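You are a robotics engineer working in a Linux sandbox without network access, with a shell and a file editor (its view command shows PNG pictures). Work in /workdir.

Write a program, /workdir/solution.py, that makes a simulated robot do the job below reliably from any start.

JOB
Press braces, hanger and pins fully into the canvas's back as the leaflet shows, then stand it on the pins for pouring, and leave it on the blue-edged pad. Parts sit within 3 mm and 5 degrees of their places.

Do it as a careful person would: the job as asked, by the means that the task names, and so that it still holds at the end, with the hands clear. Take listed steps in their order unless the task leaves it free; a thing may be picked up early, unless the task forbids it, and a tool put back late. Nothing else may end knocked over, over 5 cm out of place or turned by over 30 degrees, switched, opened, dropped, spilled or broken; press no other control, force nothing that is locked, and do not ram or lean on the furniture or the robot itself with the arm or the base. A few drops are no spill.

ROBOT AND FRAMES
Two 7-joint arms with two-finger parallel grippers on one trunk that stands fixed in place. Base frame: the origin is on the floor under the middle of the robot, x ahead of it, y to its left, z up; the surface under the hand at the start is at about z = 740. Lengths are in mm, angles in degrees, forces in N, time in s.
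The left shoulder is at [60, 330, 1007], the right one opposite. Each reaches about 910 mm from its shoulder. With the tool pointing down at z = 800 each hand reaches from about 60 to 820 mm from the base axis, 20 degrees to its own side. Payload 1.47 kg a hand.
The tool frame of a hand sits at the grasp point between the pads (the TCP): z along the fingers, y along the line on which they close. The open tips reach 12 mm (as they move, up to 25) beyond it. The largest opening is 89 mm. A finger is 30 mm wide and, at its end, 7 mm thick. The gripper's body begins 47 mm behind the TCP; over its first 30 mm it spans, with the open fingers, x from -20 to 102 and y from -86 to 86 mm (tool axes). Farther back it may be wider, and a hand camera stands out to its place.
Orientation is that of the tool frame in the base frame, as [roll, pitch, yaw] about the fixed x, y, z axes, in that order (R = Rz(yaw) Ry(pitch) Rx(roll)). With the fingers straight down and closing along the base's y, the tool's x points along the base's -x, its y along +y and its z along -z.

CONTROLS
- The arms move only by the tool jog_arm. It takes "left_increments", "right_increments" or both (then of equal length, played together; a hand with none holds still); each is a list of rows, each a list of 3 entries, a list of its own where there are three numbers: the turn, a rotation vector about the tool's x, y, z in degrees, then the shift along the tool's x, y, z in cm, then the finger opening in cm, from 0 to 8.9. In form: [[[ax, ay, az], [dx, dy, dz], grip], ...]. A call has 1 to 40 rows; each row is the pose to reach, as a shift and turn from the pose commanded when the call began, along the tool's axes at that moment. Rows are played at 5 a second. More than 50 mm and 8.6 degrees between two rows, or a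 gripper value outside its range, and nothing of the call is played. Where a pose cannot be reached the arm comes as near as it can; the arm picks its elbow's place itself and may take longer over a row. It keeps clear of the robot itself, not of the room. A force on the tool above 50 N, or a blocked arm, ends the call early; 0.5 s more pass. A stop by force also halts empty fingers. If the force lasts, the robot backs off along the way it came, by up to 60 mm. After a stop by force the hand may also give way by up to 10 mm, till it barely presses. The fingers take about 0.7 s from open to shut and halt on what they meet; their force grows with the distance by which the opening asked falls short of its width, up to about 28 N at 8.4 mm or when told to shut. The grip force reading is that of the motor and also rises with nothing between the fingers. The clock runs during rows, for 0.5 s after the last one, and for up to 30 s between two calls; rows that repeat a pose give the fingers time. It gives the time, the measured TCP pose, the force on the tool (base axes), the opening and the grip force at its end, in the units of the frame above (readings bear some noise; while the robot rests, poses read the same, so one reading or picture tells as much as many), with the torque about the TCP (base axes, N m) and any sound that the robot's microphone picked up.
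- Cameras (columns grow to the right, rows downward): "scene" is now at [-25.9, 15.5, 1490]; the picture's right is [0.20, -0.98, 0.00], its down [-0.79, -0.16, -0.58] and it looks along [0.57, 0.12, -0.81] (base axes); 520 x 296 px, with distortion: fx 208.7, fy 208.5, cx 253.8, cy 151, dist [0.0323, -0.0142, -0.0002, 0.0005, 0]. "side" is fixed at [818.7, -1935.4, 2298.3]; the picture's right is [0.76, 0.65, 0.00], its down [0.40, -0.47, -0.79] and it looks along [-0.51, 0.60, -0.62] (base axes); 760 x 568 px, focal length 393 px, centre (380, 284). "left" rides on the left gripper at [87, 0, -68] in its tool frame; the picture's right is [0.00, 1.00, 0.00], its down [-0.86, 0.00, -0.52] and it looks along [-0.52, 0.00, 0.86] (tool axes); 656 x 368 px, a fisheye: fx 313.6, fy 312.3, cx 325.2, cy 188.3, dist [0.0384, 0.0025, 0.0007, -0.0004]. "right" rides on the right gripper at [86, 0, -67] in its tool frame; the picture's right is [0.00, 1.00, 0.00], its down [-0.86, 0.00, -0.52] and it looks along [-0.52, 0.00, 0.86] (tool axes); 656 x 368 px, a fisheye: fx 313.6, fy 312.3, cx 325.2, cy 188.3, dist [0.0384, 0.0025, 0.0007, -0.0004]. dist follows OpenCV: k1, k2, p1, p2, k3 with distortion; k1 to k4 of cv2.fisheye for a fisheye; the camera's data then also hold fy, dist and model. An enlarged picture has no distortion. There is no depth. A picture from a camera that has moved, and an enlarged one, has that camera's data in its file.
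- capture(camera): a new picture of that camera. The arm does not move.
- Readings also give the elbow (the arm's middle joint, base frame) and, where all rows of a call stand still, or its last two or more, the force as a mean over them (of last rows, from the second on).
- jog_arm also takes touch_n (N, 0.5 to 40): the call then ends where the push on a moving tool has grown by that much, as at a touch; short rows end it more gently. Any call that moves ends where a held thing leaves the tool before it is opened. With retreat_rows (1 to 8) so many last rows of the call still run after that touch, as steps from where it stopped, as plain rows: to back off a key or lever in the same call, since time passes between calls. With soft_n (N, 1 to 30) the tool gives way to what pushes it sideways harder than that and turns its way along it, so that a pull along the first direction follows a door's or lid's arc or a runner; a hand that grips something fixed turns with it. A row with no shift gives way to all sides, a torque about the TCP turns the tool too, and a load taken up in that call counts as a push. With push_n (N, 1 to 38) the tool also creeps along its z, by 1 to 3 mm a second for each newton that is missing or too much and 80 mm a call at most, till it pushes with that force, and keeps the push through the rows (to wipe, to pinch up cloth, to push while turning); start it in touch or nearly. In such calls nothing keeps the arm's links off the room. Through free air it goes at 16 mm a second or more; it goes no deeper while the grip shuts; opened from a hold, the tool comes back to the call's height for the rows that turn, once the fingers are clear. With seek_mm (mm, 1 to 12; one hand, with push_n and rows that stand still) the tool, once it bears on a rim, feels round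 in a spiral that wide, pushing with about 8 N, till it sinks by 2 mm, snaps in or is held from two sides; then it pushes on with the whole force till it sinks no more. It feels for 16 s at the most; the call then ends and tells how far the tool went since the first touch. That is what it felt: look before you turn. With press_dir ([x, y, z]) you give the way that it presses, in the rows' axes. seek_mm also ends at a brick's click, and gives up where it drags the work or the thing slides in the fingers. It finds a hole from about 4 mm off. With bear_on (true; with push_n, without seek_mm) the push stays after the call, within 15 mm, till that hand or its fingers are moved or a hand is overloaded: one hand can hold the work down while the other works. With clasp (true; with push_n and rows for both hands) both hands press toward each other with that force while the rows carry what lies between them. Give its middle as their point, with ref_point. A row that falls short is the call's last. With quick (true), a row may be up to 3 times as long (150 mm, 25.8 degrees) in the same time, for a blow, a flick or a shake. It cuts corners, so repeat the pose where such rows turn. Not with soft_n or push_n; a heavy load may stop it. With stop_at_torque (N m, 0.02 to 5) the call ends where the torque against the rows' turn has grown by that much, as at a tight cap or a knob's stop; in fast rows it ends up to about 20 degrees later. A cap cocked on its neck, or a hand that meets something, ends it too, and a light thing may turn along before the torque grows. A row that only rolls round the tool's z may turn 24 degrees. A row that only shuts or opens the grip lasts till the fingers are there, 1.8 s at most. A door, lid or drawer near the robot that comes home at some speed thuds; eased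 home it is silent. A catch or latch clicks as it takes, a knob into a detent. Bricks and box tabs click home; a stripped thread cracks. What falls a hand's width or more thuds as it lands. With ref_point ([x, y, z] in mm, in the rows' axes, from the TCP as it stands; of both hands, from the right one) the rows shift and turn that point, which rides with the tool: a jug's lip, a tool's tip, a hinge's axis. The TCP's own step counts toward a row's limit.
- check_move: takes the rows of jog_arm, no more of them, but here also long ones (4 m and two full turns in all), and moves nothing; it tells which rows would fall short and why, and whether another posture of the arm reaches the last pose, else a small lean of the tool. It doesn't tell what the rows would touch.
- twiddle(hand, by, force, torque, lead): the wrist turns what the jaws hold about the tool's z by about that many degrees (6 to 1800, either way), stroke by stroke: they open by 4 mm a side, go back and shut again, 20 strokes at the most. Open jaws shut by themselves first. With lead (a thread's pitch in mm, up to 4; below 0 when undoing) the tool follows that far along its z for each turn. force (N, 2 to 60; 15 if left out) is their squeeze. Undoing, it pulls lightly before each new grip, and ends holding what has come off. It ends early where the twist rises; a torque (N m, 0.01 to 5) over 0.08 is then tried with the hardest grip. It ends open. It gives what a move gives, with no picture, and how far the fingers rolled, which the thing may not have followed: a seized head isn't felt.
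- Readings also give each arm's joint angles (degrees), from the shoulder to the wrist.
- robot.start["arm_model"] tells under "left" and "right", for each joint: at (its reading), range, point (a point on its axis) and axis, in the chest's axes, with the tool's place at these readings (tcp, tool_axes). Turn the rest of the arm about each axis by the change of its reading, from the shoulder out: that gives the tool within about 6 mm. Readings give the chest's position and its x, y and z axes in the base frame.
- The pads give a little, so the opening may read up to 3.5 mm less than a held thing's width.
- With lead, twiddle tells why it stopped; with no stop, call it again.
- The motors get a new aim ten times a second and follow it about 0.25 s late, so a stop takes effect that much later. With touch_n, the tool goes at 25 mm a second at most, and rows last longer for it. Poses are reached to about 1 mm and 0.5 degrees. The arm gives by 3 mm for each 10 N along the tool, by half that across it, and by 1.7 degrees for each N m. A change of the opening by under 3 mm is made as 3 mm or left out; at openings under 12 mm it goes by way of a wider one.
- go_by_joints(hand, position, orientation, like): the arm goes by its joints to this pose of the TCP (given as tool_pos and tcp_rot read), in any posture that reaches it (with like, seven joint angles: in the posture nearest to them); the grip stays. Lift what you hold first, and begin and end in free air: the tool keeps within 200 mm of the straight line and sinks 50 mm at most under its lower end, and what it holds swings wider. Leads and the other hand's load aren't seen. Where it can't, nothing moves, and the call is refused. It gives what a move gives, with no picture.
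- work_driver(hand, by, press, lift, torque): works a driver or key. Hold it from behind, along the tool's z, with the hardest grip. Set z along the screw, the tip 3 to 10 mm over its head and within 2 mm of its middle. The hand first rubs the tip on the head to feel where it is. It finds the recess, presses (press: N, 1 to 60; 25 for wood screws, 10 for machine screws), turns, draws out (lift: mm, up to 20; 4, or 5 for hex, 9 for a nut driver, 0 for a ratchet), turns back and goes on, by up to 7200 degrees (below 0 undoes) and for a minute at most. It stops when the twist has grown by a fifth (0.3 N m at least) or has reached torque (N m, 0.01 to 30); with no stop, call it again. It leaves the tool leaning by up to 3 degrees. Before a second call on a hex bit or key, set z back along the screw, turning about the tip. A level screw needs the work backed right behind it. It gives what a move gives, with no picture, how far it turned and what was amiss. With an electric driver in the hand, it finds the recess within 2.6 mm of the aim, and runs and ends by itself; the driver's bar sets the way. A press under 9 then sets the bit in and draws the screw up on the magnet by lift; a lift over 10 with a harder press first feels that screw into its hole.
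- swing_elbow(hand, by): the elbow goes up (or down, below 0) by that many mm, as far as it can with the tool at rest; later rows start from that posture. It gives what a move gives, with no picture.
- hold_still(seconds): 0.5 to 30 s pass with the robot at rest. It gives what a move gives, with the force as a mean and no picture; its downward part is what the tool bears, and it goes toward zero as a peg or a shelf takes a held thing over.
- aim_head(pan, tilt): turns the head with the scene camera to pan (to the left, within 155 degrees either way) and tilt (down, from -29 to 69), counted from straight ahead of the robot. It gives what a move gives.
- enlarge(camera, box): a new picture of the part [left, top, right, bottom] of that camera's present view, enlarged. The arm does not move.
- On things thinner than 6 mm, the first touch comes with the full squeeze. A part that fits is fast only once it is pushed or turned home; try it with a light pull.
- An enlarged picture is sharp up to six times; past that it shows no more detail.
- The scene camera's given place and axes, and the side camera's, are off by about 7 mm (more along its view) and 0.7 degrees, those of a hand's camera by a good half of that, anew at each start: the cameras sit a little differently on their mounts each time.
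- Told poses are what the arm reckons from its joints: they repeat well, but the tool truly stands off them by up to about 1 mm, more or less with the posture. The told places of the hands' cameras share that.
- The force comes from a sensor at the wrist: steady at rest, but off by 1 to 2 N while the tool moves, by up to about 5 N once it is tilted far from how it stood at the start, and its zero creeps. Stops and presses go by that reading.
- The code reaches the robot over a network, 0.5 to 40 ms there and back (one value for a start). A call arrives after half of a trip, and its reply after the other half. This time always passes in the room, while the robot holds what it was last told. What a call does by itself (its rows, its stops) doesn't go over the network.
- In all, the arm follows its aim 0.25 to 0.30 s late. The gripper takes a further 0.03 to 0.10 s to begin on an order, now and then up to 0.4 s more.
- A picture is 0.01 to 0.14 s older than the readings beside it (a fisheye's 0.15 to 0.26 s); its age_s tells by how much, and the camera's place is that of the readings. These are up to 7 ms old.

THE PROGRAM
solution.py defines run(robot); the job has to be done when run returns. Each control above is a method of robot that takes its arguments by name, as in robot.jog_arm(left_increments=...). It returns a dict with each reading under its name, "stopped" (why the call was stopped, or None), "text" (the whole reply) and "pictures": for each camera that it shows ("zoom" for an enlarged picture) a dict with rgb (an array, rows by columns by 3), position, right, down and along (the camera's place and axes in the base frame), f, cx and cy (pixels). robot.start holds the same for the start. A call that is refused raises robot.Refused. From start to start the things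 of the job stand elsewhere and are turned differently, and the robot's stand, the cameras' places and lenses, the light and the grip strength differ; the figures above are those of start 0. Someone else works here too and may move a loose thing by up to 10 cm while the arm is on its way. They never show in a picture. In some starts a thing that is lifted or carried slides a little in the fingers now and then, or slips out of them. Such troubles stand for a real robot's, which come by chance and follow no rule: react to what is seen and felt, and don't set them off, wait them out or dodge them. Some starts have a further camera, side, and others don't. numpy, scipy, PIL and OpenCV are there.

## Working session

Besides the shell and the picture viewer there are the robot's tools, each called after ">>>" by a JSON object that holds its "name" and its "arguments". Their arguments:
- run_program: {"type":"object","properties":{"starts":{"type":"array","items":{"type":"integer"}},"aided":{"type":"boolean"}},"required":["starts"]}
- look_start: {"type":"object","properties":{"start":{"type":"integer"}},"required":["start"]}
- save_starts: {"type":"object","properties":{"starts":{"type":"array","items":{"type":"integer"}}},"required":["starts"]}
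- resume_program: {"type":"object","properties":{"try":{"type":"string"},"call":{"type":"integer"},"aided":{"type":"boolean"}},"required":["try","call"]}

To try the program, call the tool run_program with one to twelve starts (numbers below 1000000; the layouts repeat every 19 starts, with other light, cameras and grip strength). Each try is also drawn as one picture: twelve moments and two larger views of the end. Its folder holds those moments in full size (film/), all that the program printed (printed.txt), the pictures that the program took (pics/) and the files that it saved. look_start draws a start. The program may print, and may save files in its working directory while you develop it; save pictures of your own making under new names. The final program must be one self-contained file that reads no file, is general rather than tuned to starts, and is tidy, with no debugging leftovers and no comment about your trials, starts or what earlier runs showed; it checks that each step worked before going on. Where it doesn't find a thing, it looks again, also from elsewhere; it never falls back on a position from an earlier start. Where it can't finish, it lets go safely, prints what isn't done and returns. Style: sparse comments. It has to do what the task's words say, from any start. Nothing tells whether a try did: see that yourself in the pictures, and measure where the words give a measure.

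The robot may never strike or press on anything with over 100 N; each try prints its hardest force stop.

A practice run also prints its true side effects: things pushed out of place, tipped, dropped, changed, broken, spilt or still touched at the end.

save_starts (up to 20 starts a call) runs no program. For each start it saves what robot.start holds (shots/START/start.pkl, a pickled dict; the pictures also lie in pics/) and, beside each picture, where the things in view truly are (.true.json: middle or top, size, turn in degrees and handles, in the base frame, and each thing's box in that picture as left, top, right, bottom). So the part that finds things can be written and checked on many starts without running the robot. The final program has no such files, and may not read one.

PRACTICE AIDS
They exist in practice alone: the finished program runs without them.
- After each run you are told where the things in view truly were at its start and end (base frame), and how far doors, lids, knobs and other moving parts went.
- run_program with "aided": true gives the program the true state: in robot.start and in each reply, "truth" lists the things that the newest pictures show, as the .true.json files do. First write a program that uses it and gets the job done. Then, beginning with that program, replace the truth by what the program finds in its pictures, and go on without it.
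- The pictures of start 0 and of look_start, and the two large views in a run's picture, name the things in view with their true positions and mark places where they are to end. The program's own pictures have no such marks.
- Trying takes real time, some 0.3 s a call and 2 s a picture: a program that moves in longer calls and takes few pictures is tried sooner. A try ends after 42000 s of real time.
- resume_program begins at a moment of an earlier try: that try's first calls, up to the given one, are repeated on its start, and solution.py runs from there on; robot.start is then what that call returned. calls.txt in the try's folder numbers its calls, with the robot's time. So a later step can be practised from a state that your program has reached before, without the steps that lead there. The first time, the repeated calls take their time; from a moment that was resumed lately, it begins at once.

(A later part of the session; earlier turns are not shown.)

```bash
cd /workdir; wc -l src/*.py; cat src/a_base.py src/b_picture.py src/c_arm.py
```

```text
  112 src/a_base.py
   59 src/b_picture.py
  433 src/c_arm.py
  151 src/d_outline.py
  153 src/e_sight.py
  129 src/e_sight_pin.py
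  226 src/f_bench.py
   93 src/g_canvas.py
  131 src/g_press.py
   87 src/h_brace.py
  167 src/i_hanger.py
  150 src/j_pins.py
  152 src/k_flip.py
   46 src/l_run.py
 2089 total
"""Fit braces, hanger and pins to a pouring canvas and stand it on its pins on the pad."""
from collections import namedtuple
from contextlib import suppress
from functools import lru_cache
from itertools import product

import cv2
import numpy as np
from scipy.optimize import least_squares
from scipy.spatial.transform import Rotation

TABLE = 740.0
PAD = np.array([195.0, 240.0])
PAD_BORDER = 36.0

# The canvas's frame: origin in the middle of its back, x along it, y toward the hanger, z out of the back.
CANVAS = np.array([177.8, 139.7])
THICK = 18.0
BAR = 38.0
BACK = TABLE + THICK
PIN_HOLES = np.array([[158.8, 120.6, 0], [-158.8, 120.6, 0], [-158.8, -120.6, 0], [158.8, -120.6, 0]])
HANGER_HOLES = np.array([[19.0, 125.9, 0], [-19.0, 125.9, 0]])

X, Y, Z = np.eye(3)


class Trouble(Exception):
    """A step did not work out."""


def turn(axis, degrees):
    return Rotation.from_rotvec(np.asarray(axis, float) * degrees, degrees=True).as_matrix()


def turned(vector):
    return Rotation.from_rotvec(vector, degrees=True).as_matrix()


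def turn_vector(R):
    return Rotation.from_matrix(R).as_rotvec(degrees=True)


def norm(v):
    return float(np.linalg.norm(v))


def unit(v):
    return np.asarray(v, float) / norm(v)


def heading(degrees):
    return turn(Z, degrees)[:, 0]


def bearing(v):
    return float(np.degrees(np.arctan2(v[1], v[0])))


def wrap(degrees, period=360.0):
    return (degrees + period / 2) % period - period / 2


class Pose:
    def __init__(self, p=(0, 0, 0), R=np.eye(3)):
        self.p, self.R = np.array(p, float), np.array(R, float)

    def __matmul__(self, other):
        return Pose(self.p + self.R @ other.p, self.R @ other.R)

    def __call__(self, points):
        return np.asarray(points, float) @ self.R.T + self.p

    def inv(self):
        return Pose(-self.R.T @ self.p, self.R.T)

    def moved(self, shift):
        return Pose(self.p + shift, self.R)

    def swung(self, R, about):
        return Pose(about + R @ (self.p - about), R @ self.R)

    def toward(self, other, share):
        return Pose(self.p + share * (other.p - self.p), self.R @ turned(share * turn_vector(self.R.T @ other.R)))

    def apart(self, other):
        return norm(other.p - self.p), norm(turn_vector(self.R.T @ other.R))

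    @property
    def yaw(self):
        return bearing(self.R[:, 0])

    def __repr__(self):  #DBG
        return '<%s %s>' % (np.round(self.p, 1), np.round(Rotation.from_matrix(self.R).as_euler('xyz', degrees=True), 1))  #DBG


def flat(x, y, z, yaw):
    return Pose((x, y, z), turn(Z, yaw))


def tool_axes(azimuth, lean=0.0):
    """Fingers down with the camera toward the azimuth; a lean swings the fingers toward the camera's side."""
    return turn(Z, azimuth) @ turn(Y, -lean) @ np.diag([1.0, -1.0, -1.0])


Box = namedtuple('Box', 'pose half')


def box_distance(box, points):
    d = np.abs((points - box.pose.p) @ box.pose.R) - box.half
    return np.linalg.norm(np.maximum(d, 0), axis=-1) + np.minimum(d.max(-1), 0)


class Picture:
    """An enlarged picture, which is free of distortion, with its camera's pose."""

    def __init__(self, data, correction=Pose()):
        u, _, vt = np.linalg.svd(np.array([data['right'], data['down'], data['along']], float).T)
        self.told = Pose(data['position'], u @ vt)
        self.camera = self.told @ correction
        self.f, self.centre = data['f'], np.array([data['cx'], data['cy']]) - 0.5
        self.rgb = np.asarray(data['rgb'], np.float32)
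        self.hidden = np.zeros(self.rgb.shape[:2], np.uint8)

    def project(self, points):
        q = (np.asarray(points, float) - self.camera.p) @ self.camera.R
        return q[..., :2] / np.maximum(q[..., 2:], 1.0) * self.f + self.centre

    def rays(self, uv):
        xy = (np.asarray(uv, float) - self.centre) / self.f
        return np.concatenate([xy, np.ones(xy.shape[:-1] + (1,))], -1) @ self.camera.R.T

    def on_level(self, uv, z):
        d = self.rays(uv)
        return self.camera.p + d * (z - self.camera.p[2]) / d[..., 2:]

    def hide(self, points):
        uv = np.clip(self.project(points), -5000, 5000).astype(np.int32)
        cv2.fillConvexPoly(self.hidden, cv2.convexHull(uv), 1)

    def shows(self, uv):
        h, w = self.hidden.shape
        u, v = np.round(np.clip(uv[..., 0], -1, w)).astype(int), np.round(np.clip(uv[..., 1], -1, h)).astype(int)
        inside = (u > 0) & (v > 0) & (u < w - 1) & (v < h - 1)
        return inside & (self.hidden[np.clip(v, 0, h - 1), np.clip(u, 0, w - 1)] == 0)

    def sample(self, uv, image=None):
        uv = uv.astype(np.float32)
        return cv2.remap(self.rgb if image is None else image, uv[..., 0], uv[..., 1], cv2.INTER_LINEAR,
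                         borderMode=cv2.BORDER_REPLICATE)

    def plan_view(self, grid):
        """The colours at a grid's points, and where the picture shows them."""
        uv = self.project(grid.points)
        step = grid.step * self.f / norm(grid.pose.p - self.camera.p)
        image = cv2.GaussianBlur(self.rgb, (0, 0), 0.4 * step) if step > 1.5 else self.rgb
        return self.sample(uv, image), self.shows(uv)


class Grid:
    """Points on a plane; columns run along the pose's x, rows along its y."""

    def __init__(self, pose, half, step):
        self.pose, self.step = pose, step
        self.count = np.ceil(np.broadcast_to(half, 2) / step).astype(int)
        self.x, self.y = np.meshgrid(*(np.arange(-n, n + 1) * step for n in self.count))
        self.points = pose(np.stack([self.x, self.y, 0 * self.x], -1))

    def at(self, column, row):
        return self.pose(np.append((np.array([column, row]) - self.count) * self.step, 0))


class Chain:
    """An arm's kinematics, for many postures at once."""

    def __init__(self, model, chest):
        self.rest, self.range = np.array(model['at']), np.array(model['range'])
        self.points = chest(model['point'])
        self.axes = np.array([unit(chest.R @ a) for a in model['axis']])
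        self.tool = chest @ Pose(model['tcp'], np.array(model['tool_axes']).T)
        self.cross = np.array([np.cross(np.eye(3), a) for a in self.axes])

    def forward(self, q):
        a = np.radians(q - self.rest)[..., None, None]
        R, t = np.tile(np.eye(3), (len(q), 1, 1)), np.zeros((len(q), 3))
        points, axes = np.empty((2, len(q), 7, 3))
        for j, K in enumerate(self.cross):
            points[:, j], axes[:, j] = R @ self.points[j] + t, R @ self.axes[j]
            R = R @ (np.eye(3) + np.sin(a[:, j]) * K + (1 - np.cos(a[:, j])) * (K @ K))
            t = points[:, j] - R @ self.points[j]
        return R @ self.tool.p + t, R @ self.tool.R, points, axes

    def use(self, q):
        return (q - self.range.mean(1)) / (np.ptp(self.range, axis=1) / 2)

    def solve(self, p, R, q, rounds):
        for k in range(rounds + 1):
            p_now, R_now, points, axes = self.forward(q)
            miss = np.hstack([(p - p_now) / 300, Rotation.from_matrix(R @ R_now.transpose(0, 2, 1)).as_rotvec()])
            if k == rounds:
                return q, 300 * np.linalg.norm(miss, axis=1)
            Jt = np.concatenate([np.cross(axes, p_now[:, None] - points) / 300, axes], 2)
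            J, u = Jt.transpose(0, 2, 1), self.use(q)
            ease = -(np.array([0, 0, 0.25, 0, 0.08, 0, 0]) * u + 0.3 * u ** 7)[..., None] * (k < rounds - 5)
            step = (ease + Jt @ np.linalg.solve(J @ Jt + 1e-3 * np.eye(6), miss[..., None] - J @ ease))[..., 0]
            step *= np.minimum(1, 0.4 / (np.abs(step).max(1, keepdims=True) + 1e-9))
            q = np.clip(q + np.degrees(step), self.range[:, 0] + 8, self.range[:, 1] - 8)

    def strain(self, q):
        u = self.use(q)
        elbow = np.maximum(0, np.abs(q[:, 3] - 104) - 48) / 12
        return 3 * (u ** 8).sum(1) + 2 * u[:, 2] ** 2 + 0.5 * u[:, 4] ** 2 + elbow ** 2


OPEN = 89.0
MOUNT = Pose((86.5, 0, -67.5), np.array([[0, 1, 0], [-0.8566, 0, -0.516], [-0.516, 0, 0.8566]]).T)


def tip(gap):
    """How far the fingertips reach beyond the TCP."""
    return float(np.sqrt(54.7 ** 2 - (gap / 2 - 9.5) ** 2)) - 30.0


@lru_cache(maxsize=64)
def finger_balls(gap):
    g, t = gap / 2, tip(gap)
    balls = [(x, g + 3.5, t - z, 3.5) for x in (-11.5, -4, 4, 11.5) for z in (3.5, 10)]
    balls += [(x, g + 6.3, t - z, 6.3) for x in (-9, 0, 9) for z in (19, 30, 42)]
    return np.array([(x, s * y, z, r) for x, y, z, r in balls for s in (1, -1)])


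def body_balls(gap):
    balls = [(0, gap / 2 + 14, tip(gap) - 50, 14), (0, 49 + 0.3 * gap, -48 - 0.2 * gap, 12), (0, 27, -64, 26),
             (0, 20, -95, 33), (0, 14, -130, 38), (-46, 10, -92, 16), (-46, 10, -110, 16), (90, 5, -83, 19),
             (55, 0, -110, 8), (0, 10, -165, 42), (0, 0, -205, 45)]
    return np.array([(x, s * y, z, r) for x, y, z, r in balls for s in (1, -1)])


def placed(balls, p, R):
    return p[:, None] + balls[:, :3] @ R.transpose(0, 2, 1)


def clearance(points, radii, boxes):
    least = (points[..., 2] - TABLE - radii).min(-1)
    for box in boxes:
        least = np.minimum(least, (box_distance(box, points) - radii).min(-1))
    return least


def finger_room(poses, gap, boxes):
    """How far the fingers stay from the boxes at each pose."""
    balls = finger_balls(gap)
    points = placed(balls, np.array([t.p for t in poses]), np.array([t.R for t in poses]))
    return np.min([np.full(len(poses), 99.0)] + [(box_distance(b, points) - balls[:, 3]).min(1) for b in boxes], 0)


def chosen(things, skip=()):
    """The boxes of all things but those whose names begin in one of these ways."""
< truncated lines 313-350 >
... gap(self):
        return float(self.read('finger_gap'))

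    @property
    def force(self):
        return self.read('force')

    @property
    def mount(self):
        return MOUNT @ self.correction

    def call(self, name, **arguments):
        reply = getattr(self.robot, name)(**arguments)
        self.readings.update(reply)
        self.settled = name == 'hold_still'
        self.readings['snaps'] += 'snap' in str(reply.get('heard'))
        if self.load and (self.gap < self.load.width - 4 or 'left the tool' in str(reply['stopped'])):
            load, self.load = self.load, None
            self.wait(1.5)
            self.load = load._replace(width=self.gap) if self.holding else None
            raise Trouble('the %s slipped in the fingers' % load.name)
        return reply

    def wait(self, seconds=0.5):
        return self.call('hold_still', seconds=seconds)

    def rows(self, poses, gaps, **options):
        here = self.pose.inv()
        steps = [here @ pose for pose in poses]
        rows = [[turn_vector(s.R).tolist(), (s.p / 10).tolist(), float(np.clip(g, 0, OPEN)) / 10]
                for s, g in zip(steps, gaps)]
        self.opening = gaps[-1]
        return self.call('jog_arm', **{self.side + '_increments': rows}, **options)

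    def move(self, *poses, gap=None, speed=200.0, spin=35.0, **options):
        """Along straight lines through the poses; speeds per second. Tells why it was stopped, if it was."""
        path, last = [], self.pose
        for pose in poses:
            length, angle = last.apart(pose)
            n = max(1, int(np.ceil(5 * max(length / speed, angle / spin))))
            path += [last.toward(pose, (k + 1) / n) for k in range(n)]
            last = pose
        gap = self.opening if gap is None else gap
        calls = -(-len(path) // 40)
        size = -(-len(path) // calls)
        for k in range(0, len(path), size):
            part = path[k:k + size]
            stopped = self.rows(part, [gap] * len(part), **options)['stopped']
            if stopped:
                return stopped
            if self.pose.apart(part[-1])[0] > 1.5:
                self.wait()
        return None

    def go(self, *poses, **options):
        """A move through free air that has to arrive."""
        stopped = self.move(*poses, **options)
        if not stopped and self.pose.apart(poses[-1])[0] > 2.5:
            stopped = self.move(poses[-1], **options)
        length, angle = self.pose.apart(poses[-1])
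        if stopped or length > 5 or angle > 3:
            raise Trouble('the %s hand did not get to its place (%s)' % (self.side, stopped or 'out of reach'))

    def settle(self, pose, tries=3):
        """Closes in on a pose as finely as the arm can."""
        for _ in range(tries):
            length, angle = self.pose.apart(pose)
            if length < 0.35 and angle < 0.2:
                return
            self.move(pose)

    def feel(self, pose, force=6.0):
        """Slowly toward a pose, until something is touched; tells how far short it stopped."""
        self.move(pose, speed=25, spin=10, touch_n=force)
        return norm(pose.p - self.pose.p)

    def push(self, force, poses, way=-Z, **options):
        """Bears along a way with a force while passing the poses."""
        return self.rows(poses, [self.opening] * len(poses), push_n=force, press_dir=(way @ self.pose.R).tolist(), **options)

    def ease_off(self):
        """Takes back the way by which the arm has given under a downward push."""
        self.shift((0.6 * max(0, self.force[2]) + 3) * (Z + 0.35 * heading(bearing(self.pose.p - self.shoulder))), speed=60)

    def shift(self, by, **options):
        return self.move(self.pose.moved(by), **options)

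    def grip(self, gap, slowly=False):
        n = int(np.clip(abs(gap - self.gap) / 3, 1, 25)) if slowly else 1
        gaps = list(np.linspace(self.gap, gap, n + 1)[1:]) + [gap] * 2
        self.load = None
        self.rows([self.pose] * len(gaps), gaps)

    def take(self, name, width, put_back):
        """Shuts the fingers on a thing, and notes how to put it back if the step fails."""
        self.grip(0, slowly=True)
        if abs(self.gap - width) > 3.5:
            raise Trouble('the %s was missed' % name)
        self.load = Load(name, self.gap, put_back)

    def release(self, lift):
        self.grip(min(OPEN, self.gap + 13), slowly=True)
        self.go(self.pose.moved(lift * Z), speed=80)

    def let_go(self):
        """Sets down whatever the hand holds and draws it back."""
        try:
            if self.load:
                self.load.put_back()
        except Trouble:
            self.load = None
            if self.holding:
                self.feel(Pose(np.append(self.pose.p[:2], TABLE + 20), self.pose.R), 4)
        if self.holding:
            self.grip(min(OPEN, self.gap + 13), slowly=True)
        if not self.parked:
            self.move(self.pose @ Pose(-50 * Z), speed=80)
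            self.rise()

    @property
    def holding(self):
        return self.opening == 0 and self.gap > 3

    def clear_view(self):
        if not self.holding and self.gap < OPEN - 3:
            self.grip(OPEN)

    def room(self, q, gap, boxes, fingers=False):
        """The least distance of hand and forearm from the table and the boxes, for each posture."""
        p, R, joints, _ = self.chain.forward(q)
        balls = np.vstack([body_balls(gap), finger_balls(gap)]) if fingers else body_balls(gap)
        forearm = np.stack([joints[:, 4] + s * (joints[:, 3] - joints[:, 4]) for s in (0, 0.25, 0.5, 1)], 1)
        return clearance(np.hstack([placed(balls, p, R), forearm]), np.append(balls[:, 3], [55] * 4), boxes)

    def limbs(self):
        """Boxes round the gripper, the wrist, the forearm and the upper arm."""
        joints = self.chain.forward(self.joints[None])[2][0]
        boxes = [Box(self.pose @ Pose((0, 0, -z)), np.array(half)) for z, half in ((10, (16, 60, 35)), (130, (45, 65, 90)))]
        for a, b in ((joints[3], joints[4]), (joints[0], joints[2])):
            along = unit(b - a)
            aside = unit(np.cross(along, Z + 1e-3 * X))
            pose = Pose((a + b) / 2, np.array([along, aside, np.cross(along, aside)]).T)
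            boxes.append(Box(pose, np.array([norm(b - a) / 2 + 50, 50, 50])))
        return boxes

    def near_refused(self, q):
        return np.any([np.abs(q - posture).max(1) < 15 for posture in self.refused] + [np.zeros(len(q))], 0)

    def plan(self, ways, costs=None, gap=None, skip=(), fingers=False):
        """The best of several ways, each a list of poses to pass, with the posture to begin it in; None if there is none."""
        costs = np.zeros(len(ways)) if costs is None else np.array(costs, float)
        gap = self.opening if gap is None else gap
        boxes = chosen(self.things, skip)
        seeds = []
        for way in ways:
            out = -self.sign * bearing(way[0].p - self.shoulder)
            seeds += [self.joints] + [(out, 30, 0, 100, a, b, c) for a, b in ((0, 50), (0, -40), (90, 60), (-90, 60))
                                      for c in (-100, 100)]
        each = len(seeds) // len(ways)
        which, q = np.repeat(np.arange(len(ways)), each), np.array(seeds, float)
        worst, first = np.zeros(len(q)), q
        for k in range(len(ways[0])):
            p, R = np.array([w[k].p for w in ways])[which], np.array([w[k].R for w in ways])[which]
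            before = q
            q, miss = self.chain.solve(p, R, q, 16 if k else 30)
            room = self.room(q, gap, boxes, fingers)
            worst = np.maximum(worst, self.chain.strain(q) + np.maximum(0, 20 - room) / 6 + 3 * self.near_refused(q))
            good = (miss < 2) & (room > 2) & (q[:, 3] > 36) & (q[:, 3] < 170)
            if k:
                good &= np.abs(q - before).max(1) < 30 + 1.5 * max(w[k - 1].apart(w[k])[1] for w in ways)
            if not good.any():
                return None
            which, q, worst, first = which[good], q[good], worst[good], (first if k else q)[good]
        total = worst + costs[which] + np.abs(first - self.joints).max(1) / 200
        return Plan(int(which[total.argmin()]), first[total.argmin()], total.min())

    def by_joints(self, q):
        """Along a straight line of the joints, in short legs so that the tool keeps to the foreseen path."""
        start = self.joints
        legs = int(np.ceil(np.max(np.abs(q - start) / (45, 45, 60, 60, 70, 60, 150))))
        for k in range(1, legs + 1):
            like = start + (q - start) * k / legs
            p, R = (a[0] for a in self.chain.forward(like[None])[:2])
            try:
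                reply = self.call('go_by_joints', hand=self.side, position=p.tolist(), like=like.tolist(),
                                  orientation=Rotation.from_matrix(R).as_euler('xyz', degrees=True).tolist())
            except self.robot.Refused:
                self.refused.append(like)
                return False
            if reply['stopped']:
                raise Trouble('the %s arm was stopped on its way' % self.side)
        return True

    def crowding(self, *postures):
        """By how much a route through the postures comes nearer to things than it should."""
        q = np.vstack([np.linspace(a, b, 20) for a, b in zip(postures, postures[1:])])
        room = self.room(q, self.opening, chosen(self.things) + self.other.limbs(), fingers=True)
        gone = np.append(0, np.linalg.norm(np.diff(self.chain.forward(q)[0], axis=0), axis=1).cumsum())
        wanted = np.minimum(45, np.minimum(room[0] + 0.15 * gone, room[-1] + 0.15 * (gone[-1] - gone)) - 3)
        if room.min() < min(8, room[0] - 4, room[-1] - 4):
            return np.inf
        return max(0, (wanted - room).max()) + 25 * self.near_refused(q).any()

    def raised(self, q, height):
        p, R = self.chain.forward(q[None])[:2]
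        for back in (0, 30, 60, 100):
            aim = p + Z * max(0, height - p[0, 2]) - back * heading(bearing(p[0] - self.shoulder))
            high, miss = self.chain.solve(aim, R, q[None], 16)
            if miss[0] < 2:
                return high[0], Pose(aim[0], R[0])
        return q, Pose(p[0], R[0])

    def rise(self, height=None):
        height = height or self.SAFE
        if self.pose.p[2] < height - 5:
            self.move(self.raised(self.joints, height)[1])

    def routes(self, q):
        """Postures to pass on the way to another, the plainest routes first."""
        start, above = self.joints, self.raised(q, self.SAFE)[0]
        yield [above]
        for height in (70, 170, 290):
            yield [self.raised(start, self.SAFE + height)[0], self.raised(q, self.SAFE + height)[0]]
        chance = np.random.default_rng(0)
        for spread in np.linspace(10, 45, 150):
            via = start + chance.uniform(0, 0.7) * (above - start) + chance.normal(0, spread, 7)
            yield [np.clip(via, self.chain.range[:, 0] + 25, self.chain.range[:, 1] - 25), above]

    def travel(self, pose, q):
        """To a pose in free air, in the planned posture."""
        if np.abs(q - self.joints).max() < 25 and not self.crowding(self.joints, q):
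            return self.go(pose)
        for _ in range(4):
            self.rise()
            least, best = np.inf, None
            for route in self.routes(q):
                crowding = self.crowding(self.joints, *route, q)
                if crowding < least:
                    least, best = crowding, route
                if not crowding:
                    break
            if least: dbg('crowded route', least)  #DBG
            if best is None:
                self.refused.append(q)
                break
            if all(self.by_joints(posture) for posture in best):
                return self.go(pose)
        raise Trouble('the %s arm finds no way' % self.side)

    def begin(self, ways, costs=None, **options):
        """Plans, and travels to the first pose of the best way; tells that way's number."""
        found = self.plan(ways, costs, **options)
        if found is None:
            raise Trouble('the %s hand cannot reach there' % self.side)
        self.travel(ways[found.number][0], found.posture)
        return found.number

    @property
    def parked(self):
        return self.pose.apart(self.rest)[0] < 20

    def park(self):
        if not self.parked:
            self.begin([[self.rest]])

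    def viewpoint(self, target, distance, azimuth, slant=0.0, off=0.0):
        """The tool pose whose camera sees the target from a distance, slanting toward the azimuth from straight down.

        off turns the camera further, so that the target lies that far from the picture's middle, away from the fingers.
        """
        R = tool_axes(azimuth, 31.06 + slant - off)
        sight = turn(Z, azimuth) @ turn(Y, -slant) @ -Z
        return Pose(target - distance * sight - R @ self.mount.p, R)

    def visit(self, target, distance, slants=(0, 15, 30, 45), off=10.0):
        """Brings the camera over the target, as nearly straight above it as can be."""
        out = bearing(target - self.shoulder)
        options = [(a, s) for a in (0, -30, 30, -60, 60, -100, 100) for s in slants]
        self.begin([[self.viewpoint(target, distance, out + a, s, off)] for a, s in options],
                   [abs(a) / 100 + abs(s - slants[0]) / 5 for a, s in options], fingers=True)

    def look(self, points, margin=0.0):
        """An enlarged picture of the points and a margin round them, with the fingers marked as hidden."""
        if not self.settled:
            self.wait()
        q = (self.pose @ self.mount).inv()(np.atleast_2d(points))
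        r = np.hypot(q[:, 0], q[:, 1]) + 1e-9
        angle = np.arctan2(r, q[:, 2])
        lens = self.lens
        uv = q[:, :2] * (lens['f'] * angle * (1 + lens['dist'][0] * angle ** 2) / r)[:, None] + (lens['cx'], lens['cy'])
        spare = lens['f'] * margin / np.linalg.norm(q, axis=1).min()
        size = np.array(lens['rgb'].shape[1::-1])
        low, high = np.clip(uv.min(0) - spare, (60, 0), size - 60), np.clip(uv.max(0) + spare, 60, size - (60, 0))
        half = np.minimum(np.maximum((high - low) / 2, 52), size / 2)
        middle = np.clip((low + high) / 2, half, size - half)
        box = np.round(np.concatenate([middle - half, middle + half])).astype(int).tolist()
        data = self.robot.enlarge(camera=self.side, box=box)['pictures']['zoom']
        picture = Picture(dict(data, position=self.pose(MOUNT.p)), self.correction)
        self.hide_fingers(picture)
        return picture

    def hide_fingers(self, picture):
        g, t = self.gap / 2, tip(self.gap)
        e = 1.5 if norm(self.correction.p) else 7.0
        for s in (1, -1):
            for ys, zs in (((g - e, g + 7 + e), (t + e, t - 15)), ((g - e, g + 13 + e), (t - 12 + e, t - 45)),
                           ((min(g, 8) - e, g + 45), (t - 38 + e, -75))):
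                picture.hide(self.pose([(x, s * y, z) for x in (-16 - e, 16 + e) for y in ys for z in zs]))
```

```bash
cd /workdir; cat src/d_outline.py src/e_sight.py
```

```text
def loop(corners, z=0.0):
    points = [(x, y, z) for x, y in corners]
    return list(zip(points, points[1:] + points[:1]))


def rectangle(a, b, z=0.0, x=0.0, y=0.0):
    return loop([(x + a, y + b), (x - a, y + b), (x - a, y - b), (x + a, y - b)], z)


def corners(half):
    return np.array([(x, y, z) for x in (1, -1) for y in (1, -1) for z in (1, -1)]) * half


def along_edges(edges, step):
    """Points spread along the edges, and the edges' directions there."""
    points, directions = [], []
    for a, b in np.array(edges, float):
        n = max(1, round(norm(b - a) / step))
        points += [a + (b - a) * (k + 0.5) / n for k in range(n)]
        directions += [unit(b - a)] * n
    return np.array(points), np.array(directions)


def edge_field(pictures, grid, faint):
    """The direction of the edges in a plan view, as a vector of twice the angle and of a length up to one."""
    total, seen = 0, 0
    for picture in pictures:
        rgb, shown = picture.plan_view(grid)
        level = cv2.GaussianBlur(np.log(rgb + 12), (0, 0), 0.7)
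        gx, gy = (cv2.Sobel(level, -1, dx, 1 - dx, scale=1 / 8) for dx in (1, 0))
        field = cv2.GaussianBlur(np.dstack([(gy * gy - gx * gx).sum(2), -2 * (gx * gy).sum(2)]), (0, 0), 0.6)
        shown = cv2.erode(shown.astype(np.uint8), np.ones((5, 5)))[..., None]
        total = total + shown * field / (np.linalg.norm(field, axis=2, keepdims=True) + 3 * faint ** 2)
        seen = seen + shown
    return (total / np.maximum(seen, 1)).astype(np.float32)


def match(image, grid, template, yaws, count, apart):
    """The best places of a template, which is a function of the yaw, in a plan view: (score, pose), best first."""
    best, best_yaw = np.full(image.shape[:2], -9.0), np.zeros(image.shape[:2])
    for yaw in yaws:
        pattern = template(yaw).astype(np.float32)
        n = len(pattern) // 2
        score = cv2.matchTemplate(cv2.copyMakeBorder(image, n, n, n, n, cv2.BORDER_CONSTANT), pattern, cv2.TM_CCORR)
        best_yaw[score > best] = yaw
        best = np.maximum(best, score)
    found = []
    for _ in range(count):
        row, column = np.unravel_index(best.argmax(), best.shape)
        found.append((best[row, column], Pose(grid.at(column, row), grid.pose.R @ turn(Z, best_yaw[row, column]))))
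        cv2.circle(best, (int(column), int(row)), int(apart / grid.step), -9.0, -1)
    return found


def search(pictures, grid, edges, yaws, count=1, apart=20.0, faint=0.03, absent=()):
    """Where a flat outline lies in the grid's plane; the absent edges count against a place."""
    points, directions = along_edges(list(edges) + list(absent), grid.step / 2)
    present = len(along_edges(edges, grid.step / 2)[0])
    weights = np.where(np.arange(len(points)) < present, 1, -1)[:, None] / present
    n = int(np.linalg.norm(points[:, :2], axis=1).max() / grid.step) + 2

    def template(yaw):
        at = np.round(points @ turn(Z, yaw).T / grid.step).astype(int) + n
        angle = 2 * (np.arctan2(directions[:, 1], directions[:, 0]) + np.radians(yaw))
        pattern = np.zeros((2 * n + 1, 2 * n + 1, 2))
        np.add.at(pattern, (at[:, 1], at[:, 0]), np.stack([np.cos(angle), np.sin(angle)], 1) * weights)
        return pattern

    return match(edge_field(pictures, grid, faint), grid, template, yaws, count, apart)


def search_patch(image, grid, inside, around, radius, yaws, count=1, apart=20.0):
    """Where a plan view is higher inside a shape than around it; both are tests on x and y."""
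    near = Grid(Pose(), radius, grid.step)

    def template(yaw):
        x, y, _ = np.moveaxis(near.points @ turn(Z, yaw), -1, 0)
        plus, minus = inside(x, y), around(x, y) & ~inside(x, y)
        return plus / plus.sum() - minus / minus.sum()

    return match(image.astype(np.float32), grid, template, yaws, count, apart)


def within(a, b):
    return lambda x, y: (np.abs(x) < a) & (np.abs(y) < b)


def nudged(pose, by):
    """Shifted and turned in its own axes."""
    return pose @ Pose(by[:3], turned(by[3:]))


def edges_near(picture, points, directions, reach, faint):
    """For points on an outline: which are shown, the edge found near each, its normal, the scale and its strength."""
    uv = picture.project(points)
    tangent = picture.project(points + directions) - uv
    tangent /= np.linalg.norm(tangent, axis=1, keepdims=True) + 1e-9
    normal = tangent[:, ::-1] * (1, -1)
    scale = picture.f / np.linalg.norm(points - picture.camera.p, axis=1)
    span = max(2.5, reach * np.median(scale))
    offsets = np.arange(-np.ceil(2 * span) - 4, np.ceil(2 * span) + 5) / 2
    probes = uv[:, None] + offsets[:, None] * normal[:, None]
    shown = picture.shows(probes).all(1)
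    level = sum(picture.sample(probes + s * tangent[:, None]) for s in (-2, -1, 0, 1, 2)) / 5
    level /= level.mean(1, keepdims=True) + 12
    slope = np.linalg.norm(level[:, 4:] + level[:, 3:-1] - level[:, 1:-3] - level[:, :-4], axis=2) / 3
    offsets = offsets[2:-2]
    left, middle, right = slope[:, :-2], slope[:, 1:-1], slope[:, 2:]
    worth = (middle >= left) * (middle > right) * np.sqrt(middle) * np.exp(-(offsets[1:-1] / span) ** 2)
    pick = np.arange(len(uv)), worth.argmax(1)
    fine = 0.25 * (left - right)[pick] / np.minimum((left - 2 * middle + right)[pick], -1e-9)
    strength = (worth[pick] > 0) * middle[pick] ** 2 / (middle[pick] ** 2 + 3 * faint ** 2)
    return shown, uv + (offsets[1:-1][pick[1]] + np.clip(fine, -0.5, 0.5))[:, None] * normal, normal, scale, strength


LEVEL, FIXED = (20, 20, 0.01, 0.01, 0.01, 20), (0.01,) * 6


def fit_outline(pictures, pose, edges, reaches=(4, 2, 1), doubt=LEVEL, step=3.0, faint=0.02):
    """Moves an outline onto the pictures' edges, each way as freely as the doubt says.

    Tells the pose, and the share of the outline in view that lies on an edge.
    """
    points, directions = along_edges(edges, step)
    doubt, by, share = np.array(doubt, float), np.zeros(6), 0.0
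    for reach in reaches:
        now = nudged(pose, by)
        found = [edges_near(p, now(points), directions @ now.R.T, reach, faint) for p in pictures]
        weight = np.concatenate([strength[shown] for shown, _, _, _, strength in found])
        if len(weight) < 8:
            return pose, 0.0

        def misses(by):
            at = nudged(pose, by)(points)
            return np.concatenate([(((p.project(at) - uv) * normal).sum(1) / scale)[shown]
                                   for p, (shown, uv, normal, scale, _) in zip(pictures, found)])

        for _ in range(5):
            miss = misses(by)
            J = np.stack([misses(by + 0.01 * d) - miss for d in np.eye(6)], 1) / 0.01
            w = weight / (1 + (3 * miss / reach) ** 2) / reach ** 2
            by = by - np.linalg.solve(J.T * w @ J + np.diag(doubt ** -2), J.T * w @ miss + by / doubt ** 2)
        share = float(np.mean(weight * np.exp(-(1.5 * misses(by) / reach) ** 2)))
    return nudged(pose, by), share


def refit(pictures, pose, edges, shifts, *arguments):
    """The best of several fits, begun from the pose shifted in its own axes."""
    return max((fit_outline(pictures, pose @ Pose(shift), edges, *arguments) for shift in shifts), key=lambda fit: fit[1])


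FRAME = rectangle(*CANVAS) + rectangle(*(CANVAS - BAR))
POCKETS = [edge for yaw, inner, end in ((0, 139.8, 153.8), (90, 101.7, 115.4), (180, 139.8, 153.8), (270, 101.7, 115.4))
           for edge in flat(0, 0, 0, yaw)(loop([(inner, 12.85), (end, 12.85), (end, -12.85), (inner, -12.85)])[:3])]
RINGS = np.vstack([PIN_HOLES, HANGER_HOLES])
PAD_EDGES = rectangle(*PAD) + rectangle(*(PAD - PAD_BORDER))

# The leaflet leans back from its foot; its largest black drawing is this far along and up the sheet.
SHEET = Pose(R=turn(X, 62))
SHEET_HALF = np.array([210.0, 150.0])
DRAWING, DRAWING_HALF = np.array([123.5, 66.0, 0.0]), np.array([66.5, 52.0])


def brightness(rgb):
    return np.log(rgb.mean(-1) + 8)


def find_pad(picture):
    grid = Grid(flat(600, 50, TABLE, 0), (400, 500), 5)
    rgb, shown = picture.plan_view(grid)
    blue = np.log(rgb[..., 2] + 12) - np.log(rgb[..., 0] + 12)
    outer, inner = within(*PAD), within(*(PAD - PAD_BORDER))
    return search_patch(np.clip(blue - np.median(blue[shown]), 0, 0.5) * shown, grid,
                        lambda x, y: outer(x, y) & ~inner(x, y), within(*(PAD + 30)), 350, range(0, 180, 3))[0]


def find_leaflet(picture, pad):
    """The pose of the leaflet's foot, which stands behind the pad."""
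    grid = Grid(flat(pad.p[0] + 215, pad.p[1], TABLE, -90) @ SHEET @ Pose((0, 70, 0)), (480, 160), 4)
    rgb, shown = picture.plan_view(grid)
    score, drawing = search_patch(-brightness(rgb), grid, within(*DRAWING_HALF), within(*(DRAWING_HALF + 16)), 90, [0])[0]
    middle = picture.on_level(picture.project(drawing.p), TABLE + SHEET(DRAWING)[2])
    edges = SHEET(rectangle(*SHEET_HALF, y=SHEET_HALF[1]) + 3 * rectangle(*DRAWING_HALF, 0, *DRAWING[:2]))
    starts = [Pose(middle - turn(Z, yaw) @ SHEET(DRAWING), turn(Z, yaw)) for yaw in range(-110, -65, 5)]
    foot, _ = max((fit_outline([picture], s, edges, (14, 8, 5), step=10) for s in starts), key=lambda fit: fit[1])
    return foot if score > 0.5 else None


def back_up(picture, canvas):
    """Whether the canvas shows its wooden bars."""
    rgb = picture.sample(picture.project(canvas(along_edges(rectangle(*(CANVAS - BAR / 2)), 20)[0]))[None])[0] + 8
    dbg('back up', np.median(rgb[:, 0] / rgb[:, 2]))  #DBG
    return np.median(rgb[:, 0] / rgb[:, 2]) > 1.4


def find_ring(picture, place, reach):
    """Where in the picture the dark ring round a hole of the canvas is."""
    grid, spot = Grid(Pose(place), reach + 6.5, 0.25), Grid(Pose(), 6.5, 0.25)
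    rgb, shown = picture.plan_view(grid)
    if shown.mean() < 0.5:
        return None
    radius, pixel = np.hypot(spot.x, spot.y), norm(place - picture.camera.p) / picture.f
    ring = np.where(radius < 3.55, np.clip(1.5 * pixel - 0.3, 0, 0.75), radius < 4.95)
    pattern = cv2.GaussianBlur(-ring.astype(np.float32), (0, 0), max(2, 3 * pixel))
    score = cv2.matchTemplate(np.ascontiguousarray(rgb[..., 0]), pattern, cv2.TM_CCOEFF_NORMED)
    row, column = np.unravel_index(score.argmax(), score.shape)
    inside = 0 < row < len(score) - 1 and 0 < column < len(score) - 1
    if score.max() < 0.6 or not inside or not shown[row:row + len(ring), column:column + len(ring)].all():
        return None
    lines = score[row, column - 1:column + 2], score[row - 1:row + 2, column]
    fine = [0.5 * (a - c) / min(a - 2 * b + c, -1e-9) for a, b, c in lines]
    return picture.project(grid.at(*(spot.count + (column, row) + fine)))


def find_rings(picture, canvas, reach, rings):
    found = [(picture, ring, find_ring(picture, canvas(ring), reach)) for ring in rings]
    return [f for f in found if f[2] is not None]


def fit_rings(sights, canvas):
    def misses(by):
        pose = canvas @ flat(by[0], by[1], 0, by[2])
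        return np.concatenate([(p.on_level(uv, BACK) - pose(ring))[:2] for p, ring, uv in sights] + [by / (50, 50, 1)])

    by = least_squares(misses, np.zeros(3), loss='soft_l1', f_scale=0.4).x
    return canvas @ flat(by[0], by[1], 0, by[2])


def fit_camera(sights, canvas):
    """How a hand's camera sits off its told place, and where the canvas is, from rings seen from several sides."""
    def misses(by):
        pose = canvas @ flat(by[6], by[7], 0, by[8])
        for picture, _, _ in sights:
            picture.camera = nudged(picture.told, by[:6])
        return np.concatenate([(p.on_level(uv, BACK) - pose(ring))[:2] for p, ring, uv in sights] +
                              [by[:3] / 12, by[3:6] / 1.5])

    by = least_squares(misses, np.zeros(9), loss='soft_l1', f_scale=0.5).x
    by = least_squares(misses, by, loss='cauchy', f_scale=0.7).x
    agreeing = (np.linalg.norm(misses(by)[:-6].reshape(-1, 2), axis=1) < 1.2).sum()
    return nudged(Pose(), by[:6]), canvas @ flat(by[6], by[7], 0, by[8]), agreeing


# A brace's frame: origin in the middle of its upper face, x along it.
Brace = namedtuple('Brace', 'name half seat')
LONG = Brace('long brace', np.array([153.5, 12.5, 5.0]), Pose())
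SHORT = Brace('short brace', np.array([115.0, 12.5, 5.0]), flat(0, 0, 0, 90))


def brace_edges(brace):
    edges = rectangle(*brace.half[:2])
    return edges + 3 * edges[1::2]


def woodiness(rgb):
    return np.log(np.maximum(rgb[..., 0] - rgb[..., 2], 0) + 25)


def find_brace(picture, brace, grid):
    """The brace's pose, and how well the faintest of its sides and ends shows."""
    a, b, _ = brace.half
    rgb, shown = picture.plan_view(grid)
    table, yaws = np.median(woodiness(rgb)[shown]), np.arange(0, 180, 1.5)
    beyond = [((s * (a + 6), y, 0), (s * (a + 46), y, 0)) for s in (1, -1) for y in (b, -b)]
    found = search([picture], grid, brace_edges(brace), yaws, 4, 12, absent=beyond)
    found += search_patch((woodiness(rgb) - table) * shown, grid, within(a, b), within(a + 30, b + 8), a + 35, yaws, 3, 12)
    fits = []
    for _, pose in found:
        pose, _ = fit_outline([picture], pose, brace_edges(brace), (8, 4, 2, 1), (8, 5, 10, 0.01, 0.01, 3))
        ends = [Grid(pose @ Pose((x, 0, 0)), (8, 8), 2) for x in (a - 12, 12 - a, a + 12, -a - 12)]
        level = [woodiness(picture.plan_view(g)[0]).mean() for g in ends]
        wooden = min(level[:2]) > table + 0.1 and min(np.subtract(level[:2], level[2:])) > -0.15
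        fits.append((pose, wooden * min(fit_outline([picture], pose, [e], (1.2,), FIXED, 2)[1] for e in rectangle(a, b))))
    dbg(brace.name, [(round(s, 2), p.p.round().tolist()) for p, s in fits])  #DBG
    return max(fits, key=lambda fit: fit[1])


# The hanger's frame: origin in the middle of its back, x along it, y toward its teeth, z away from its prongs.
HANGER = np.array([24.5, 6.0, 8.0])
PRONG = 8.0
HANGER_SEAT = flat(0, HANGER_HOLES[0, 1], HANGER[2], 180)
ON_SIDE = Pose(-Z * HANGER[1], turn(X, 90))
SIDE_EDGES = loop([(24.5, 0), (24.5, 8), (14.5, 8), (14.5, 1.5), (-14.5, 1.5), (-14.5, 8), (-24.5, 8), (-24.5, 0)])
PRONG_EDGES = [((x + side, 9.5, -6), (x + side, 14.5, -6)) for x in (19, -19) for side in (1.25, -1.25)]
NOT_HANGER = [((-13, 8, 0), (13, 8, 0))] + [((s * 27, y, 0), (s * 37, y, 0)) for s in (1, -1) for y in (0, 8)]
BLOCK = np.array([55.0, 90.0, 10.0])


def find_hangers(pictures, area):
    """Likely places of the hanger lying on its side, as poses of the side that is up."""
    grid = Grid(area.pose.moved(Z * 2 * HANGER[1]), area.half, 1.0)
    found = [pose for p in pictures for _, pose in search([p], grid, SIDE_EDGES, range(0, 360, 6), 3, 25, absent=NOT_HANGER)]
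    fits = [fit_outline(pictures, pose, SIDE_EDGES + PRONG_EDGES, (1.5, 1), (2, 2, 0.01, 0.01, 0.01, 4), 1.5) for pose in found]
    fits.sort(key=lambda fit: -fit[1])
    dbg('hangers', [(p.p.round().tolist(), round(s, 2)) for p, s in fits])  #DBG
    return [pose for k, (pose, _) in enumerate(fits) if all(norm(pose.p - p.p) > 15 for p, _ in fits[:k])]


def find_block(pictures, area):
    grid = Grid(area.pose.moved(Z * 2 * BLOCK[2]), area.half, 2.5)
    score, pose = search(pictures, grid, rectangle(*BLOCK[:2]), range(0, 180, 2))[0]
    return fit_outline(pictures, pose, rectangle(*BLOCK[:2]))[0] if score > 0.6 else None
```

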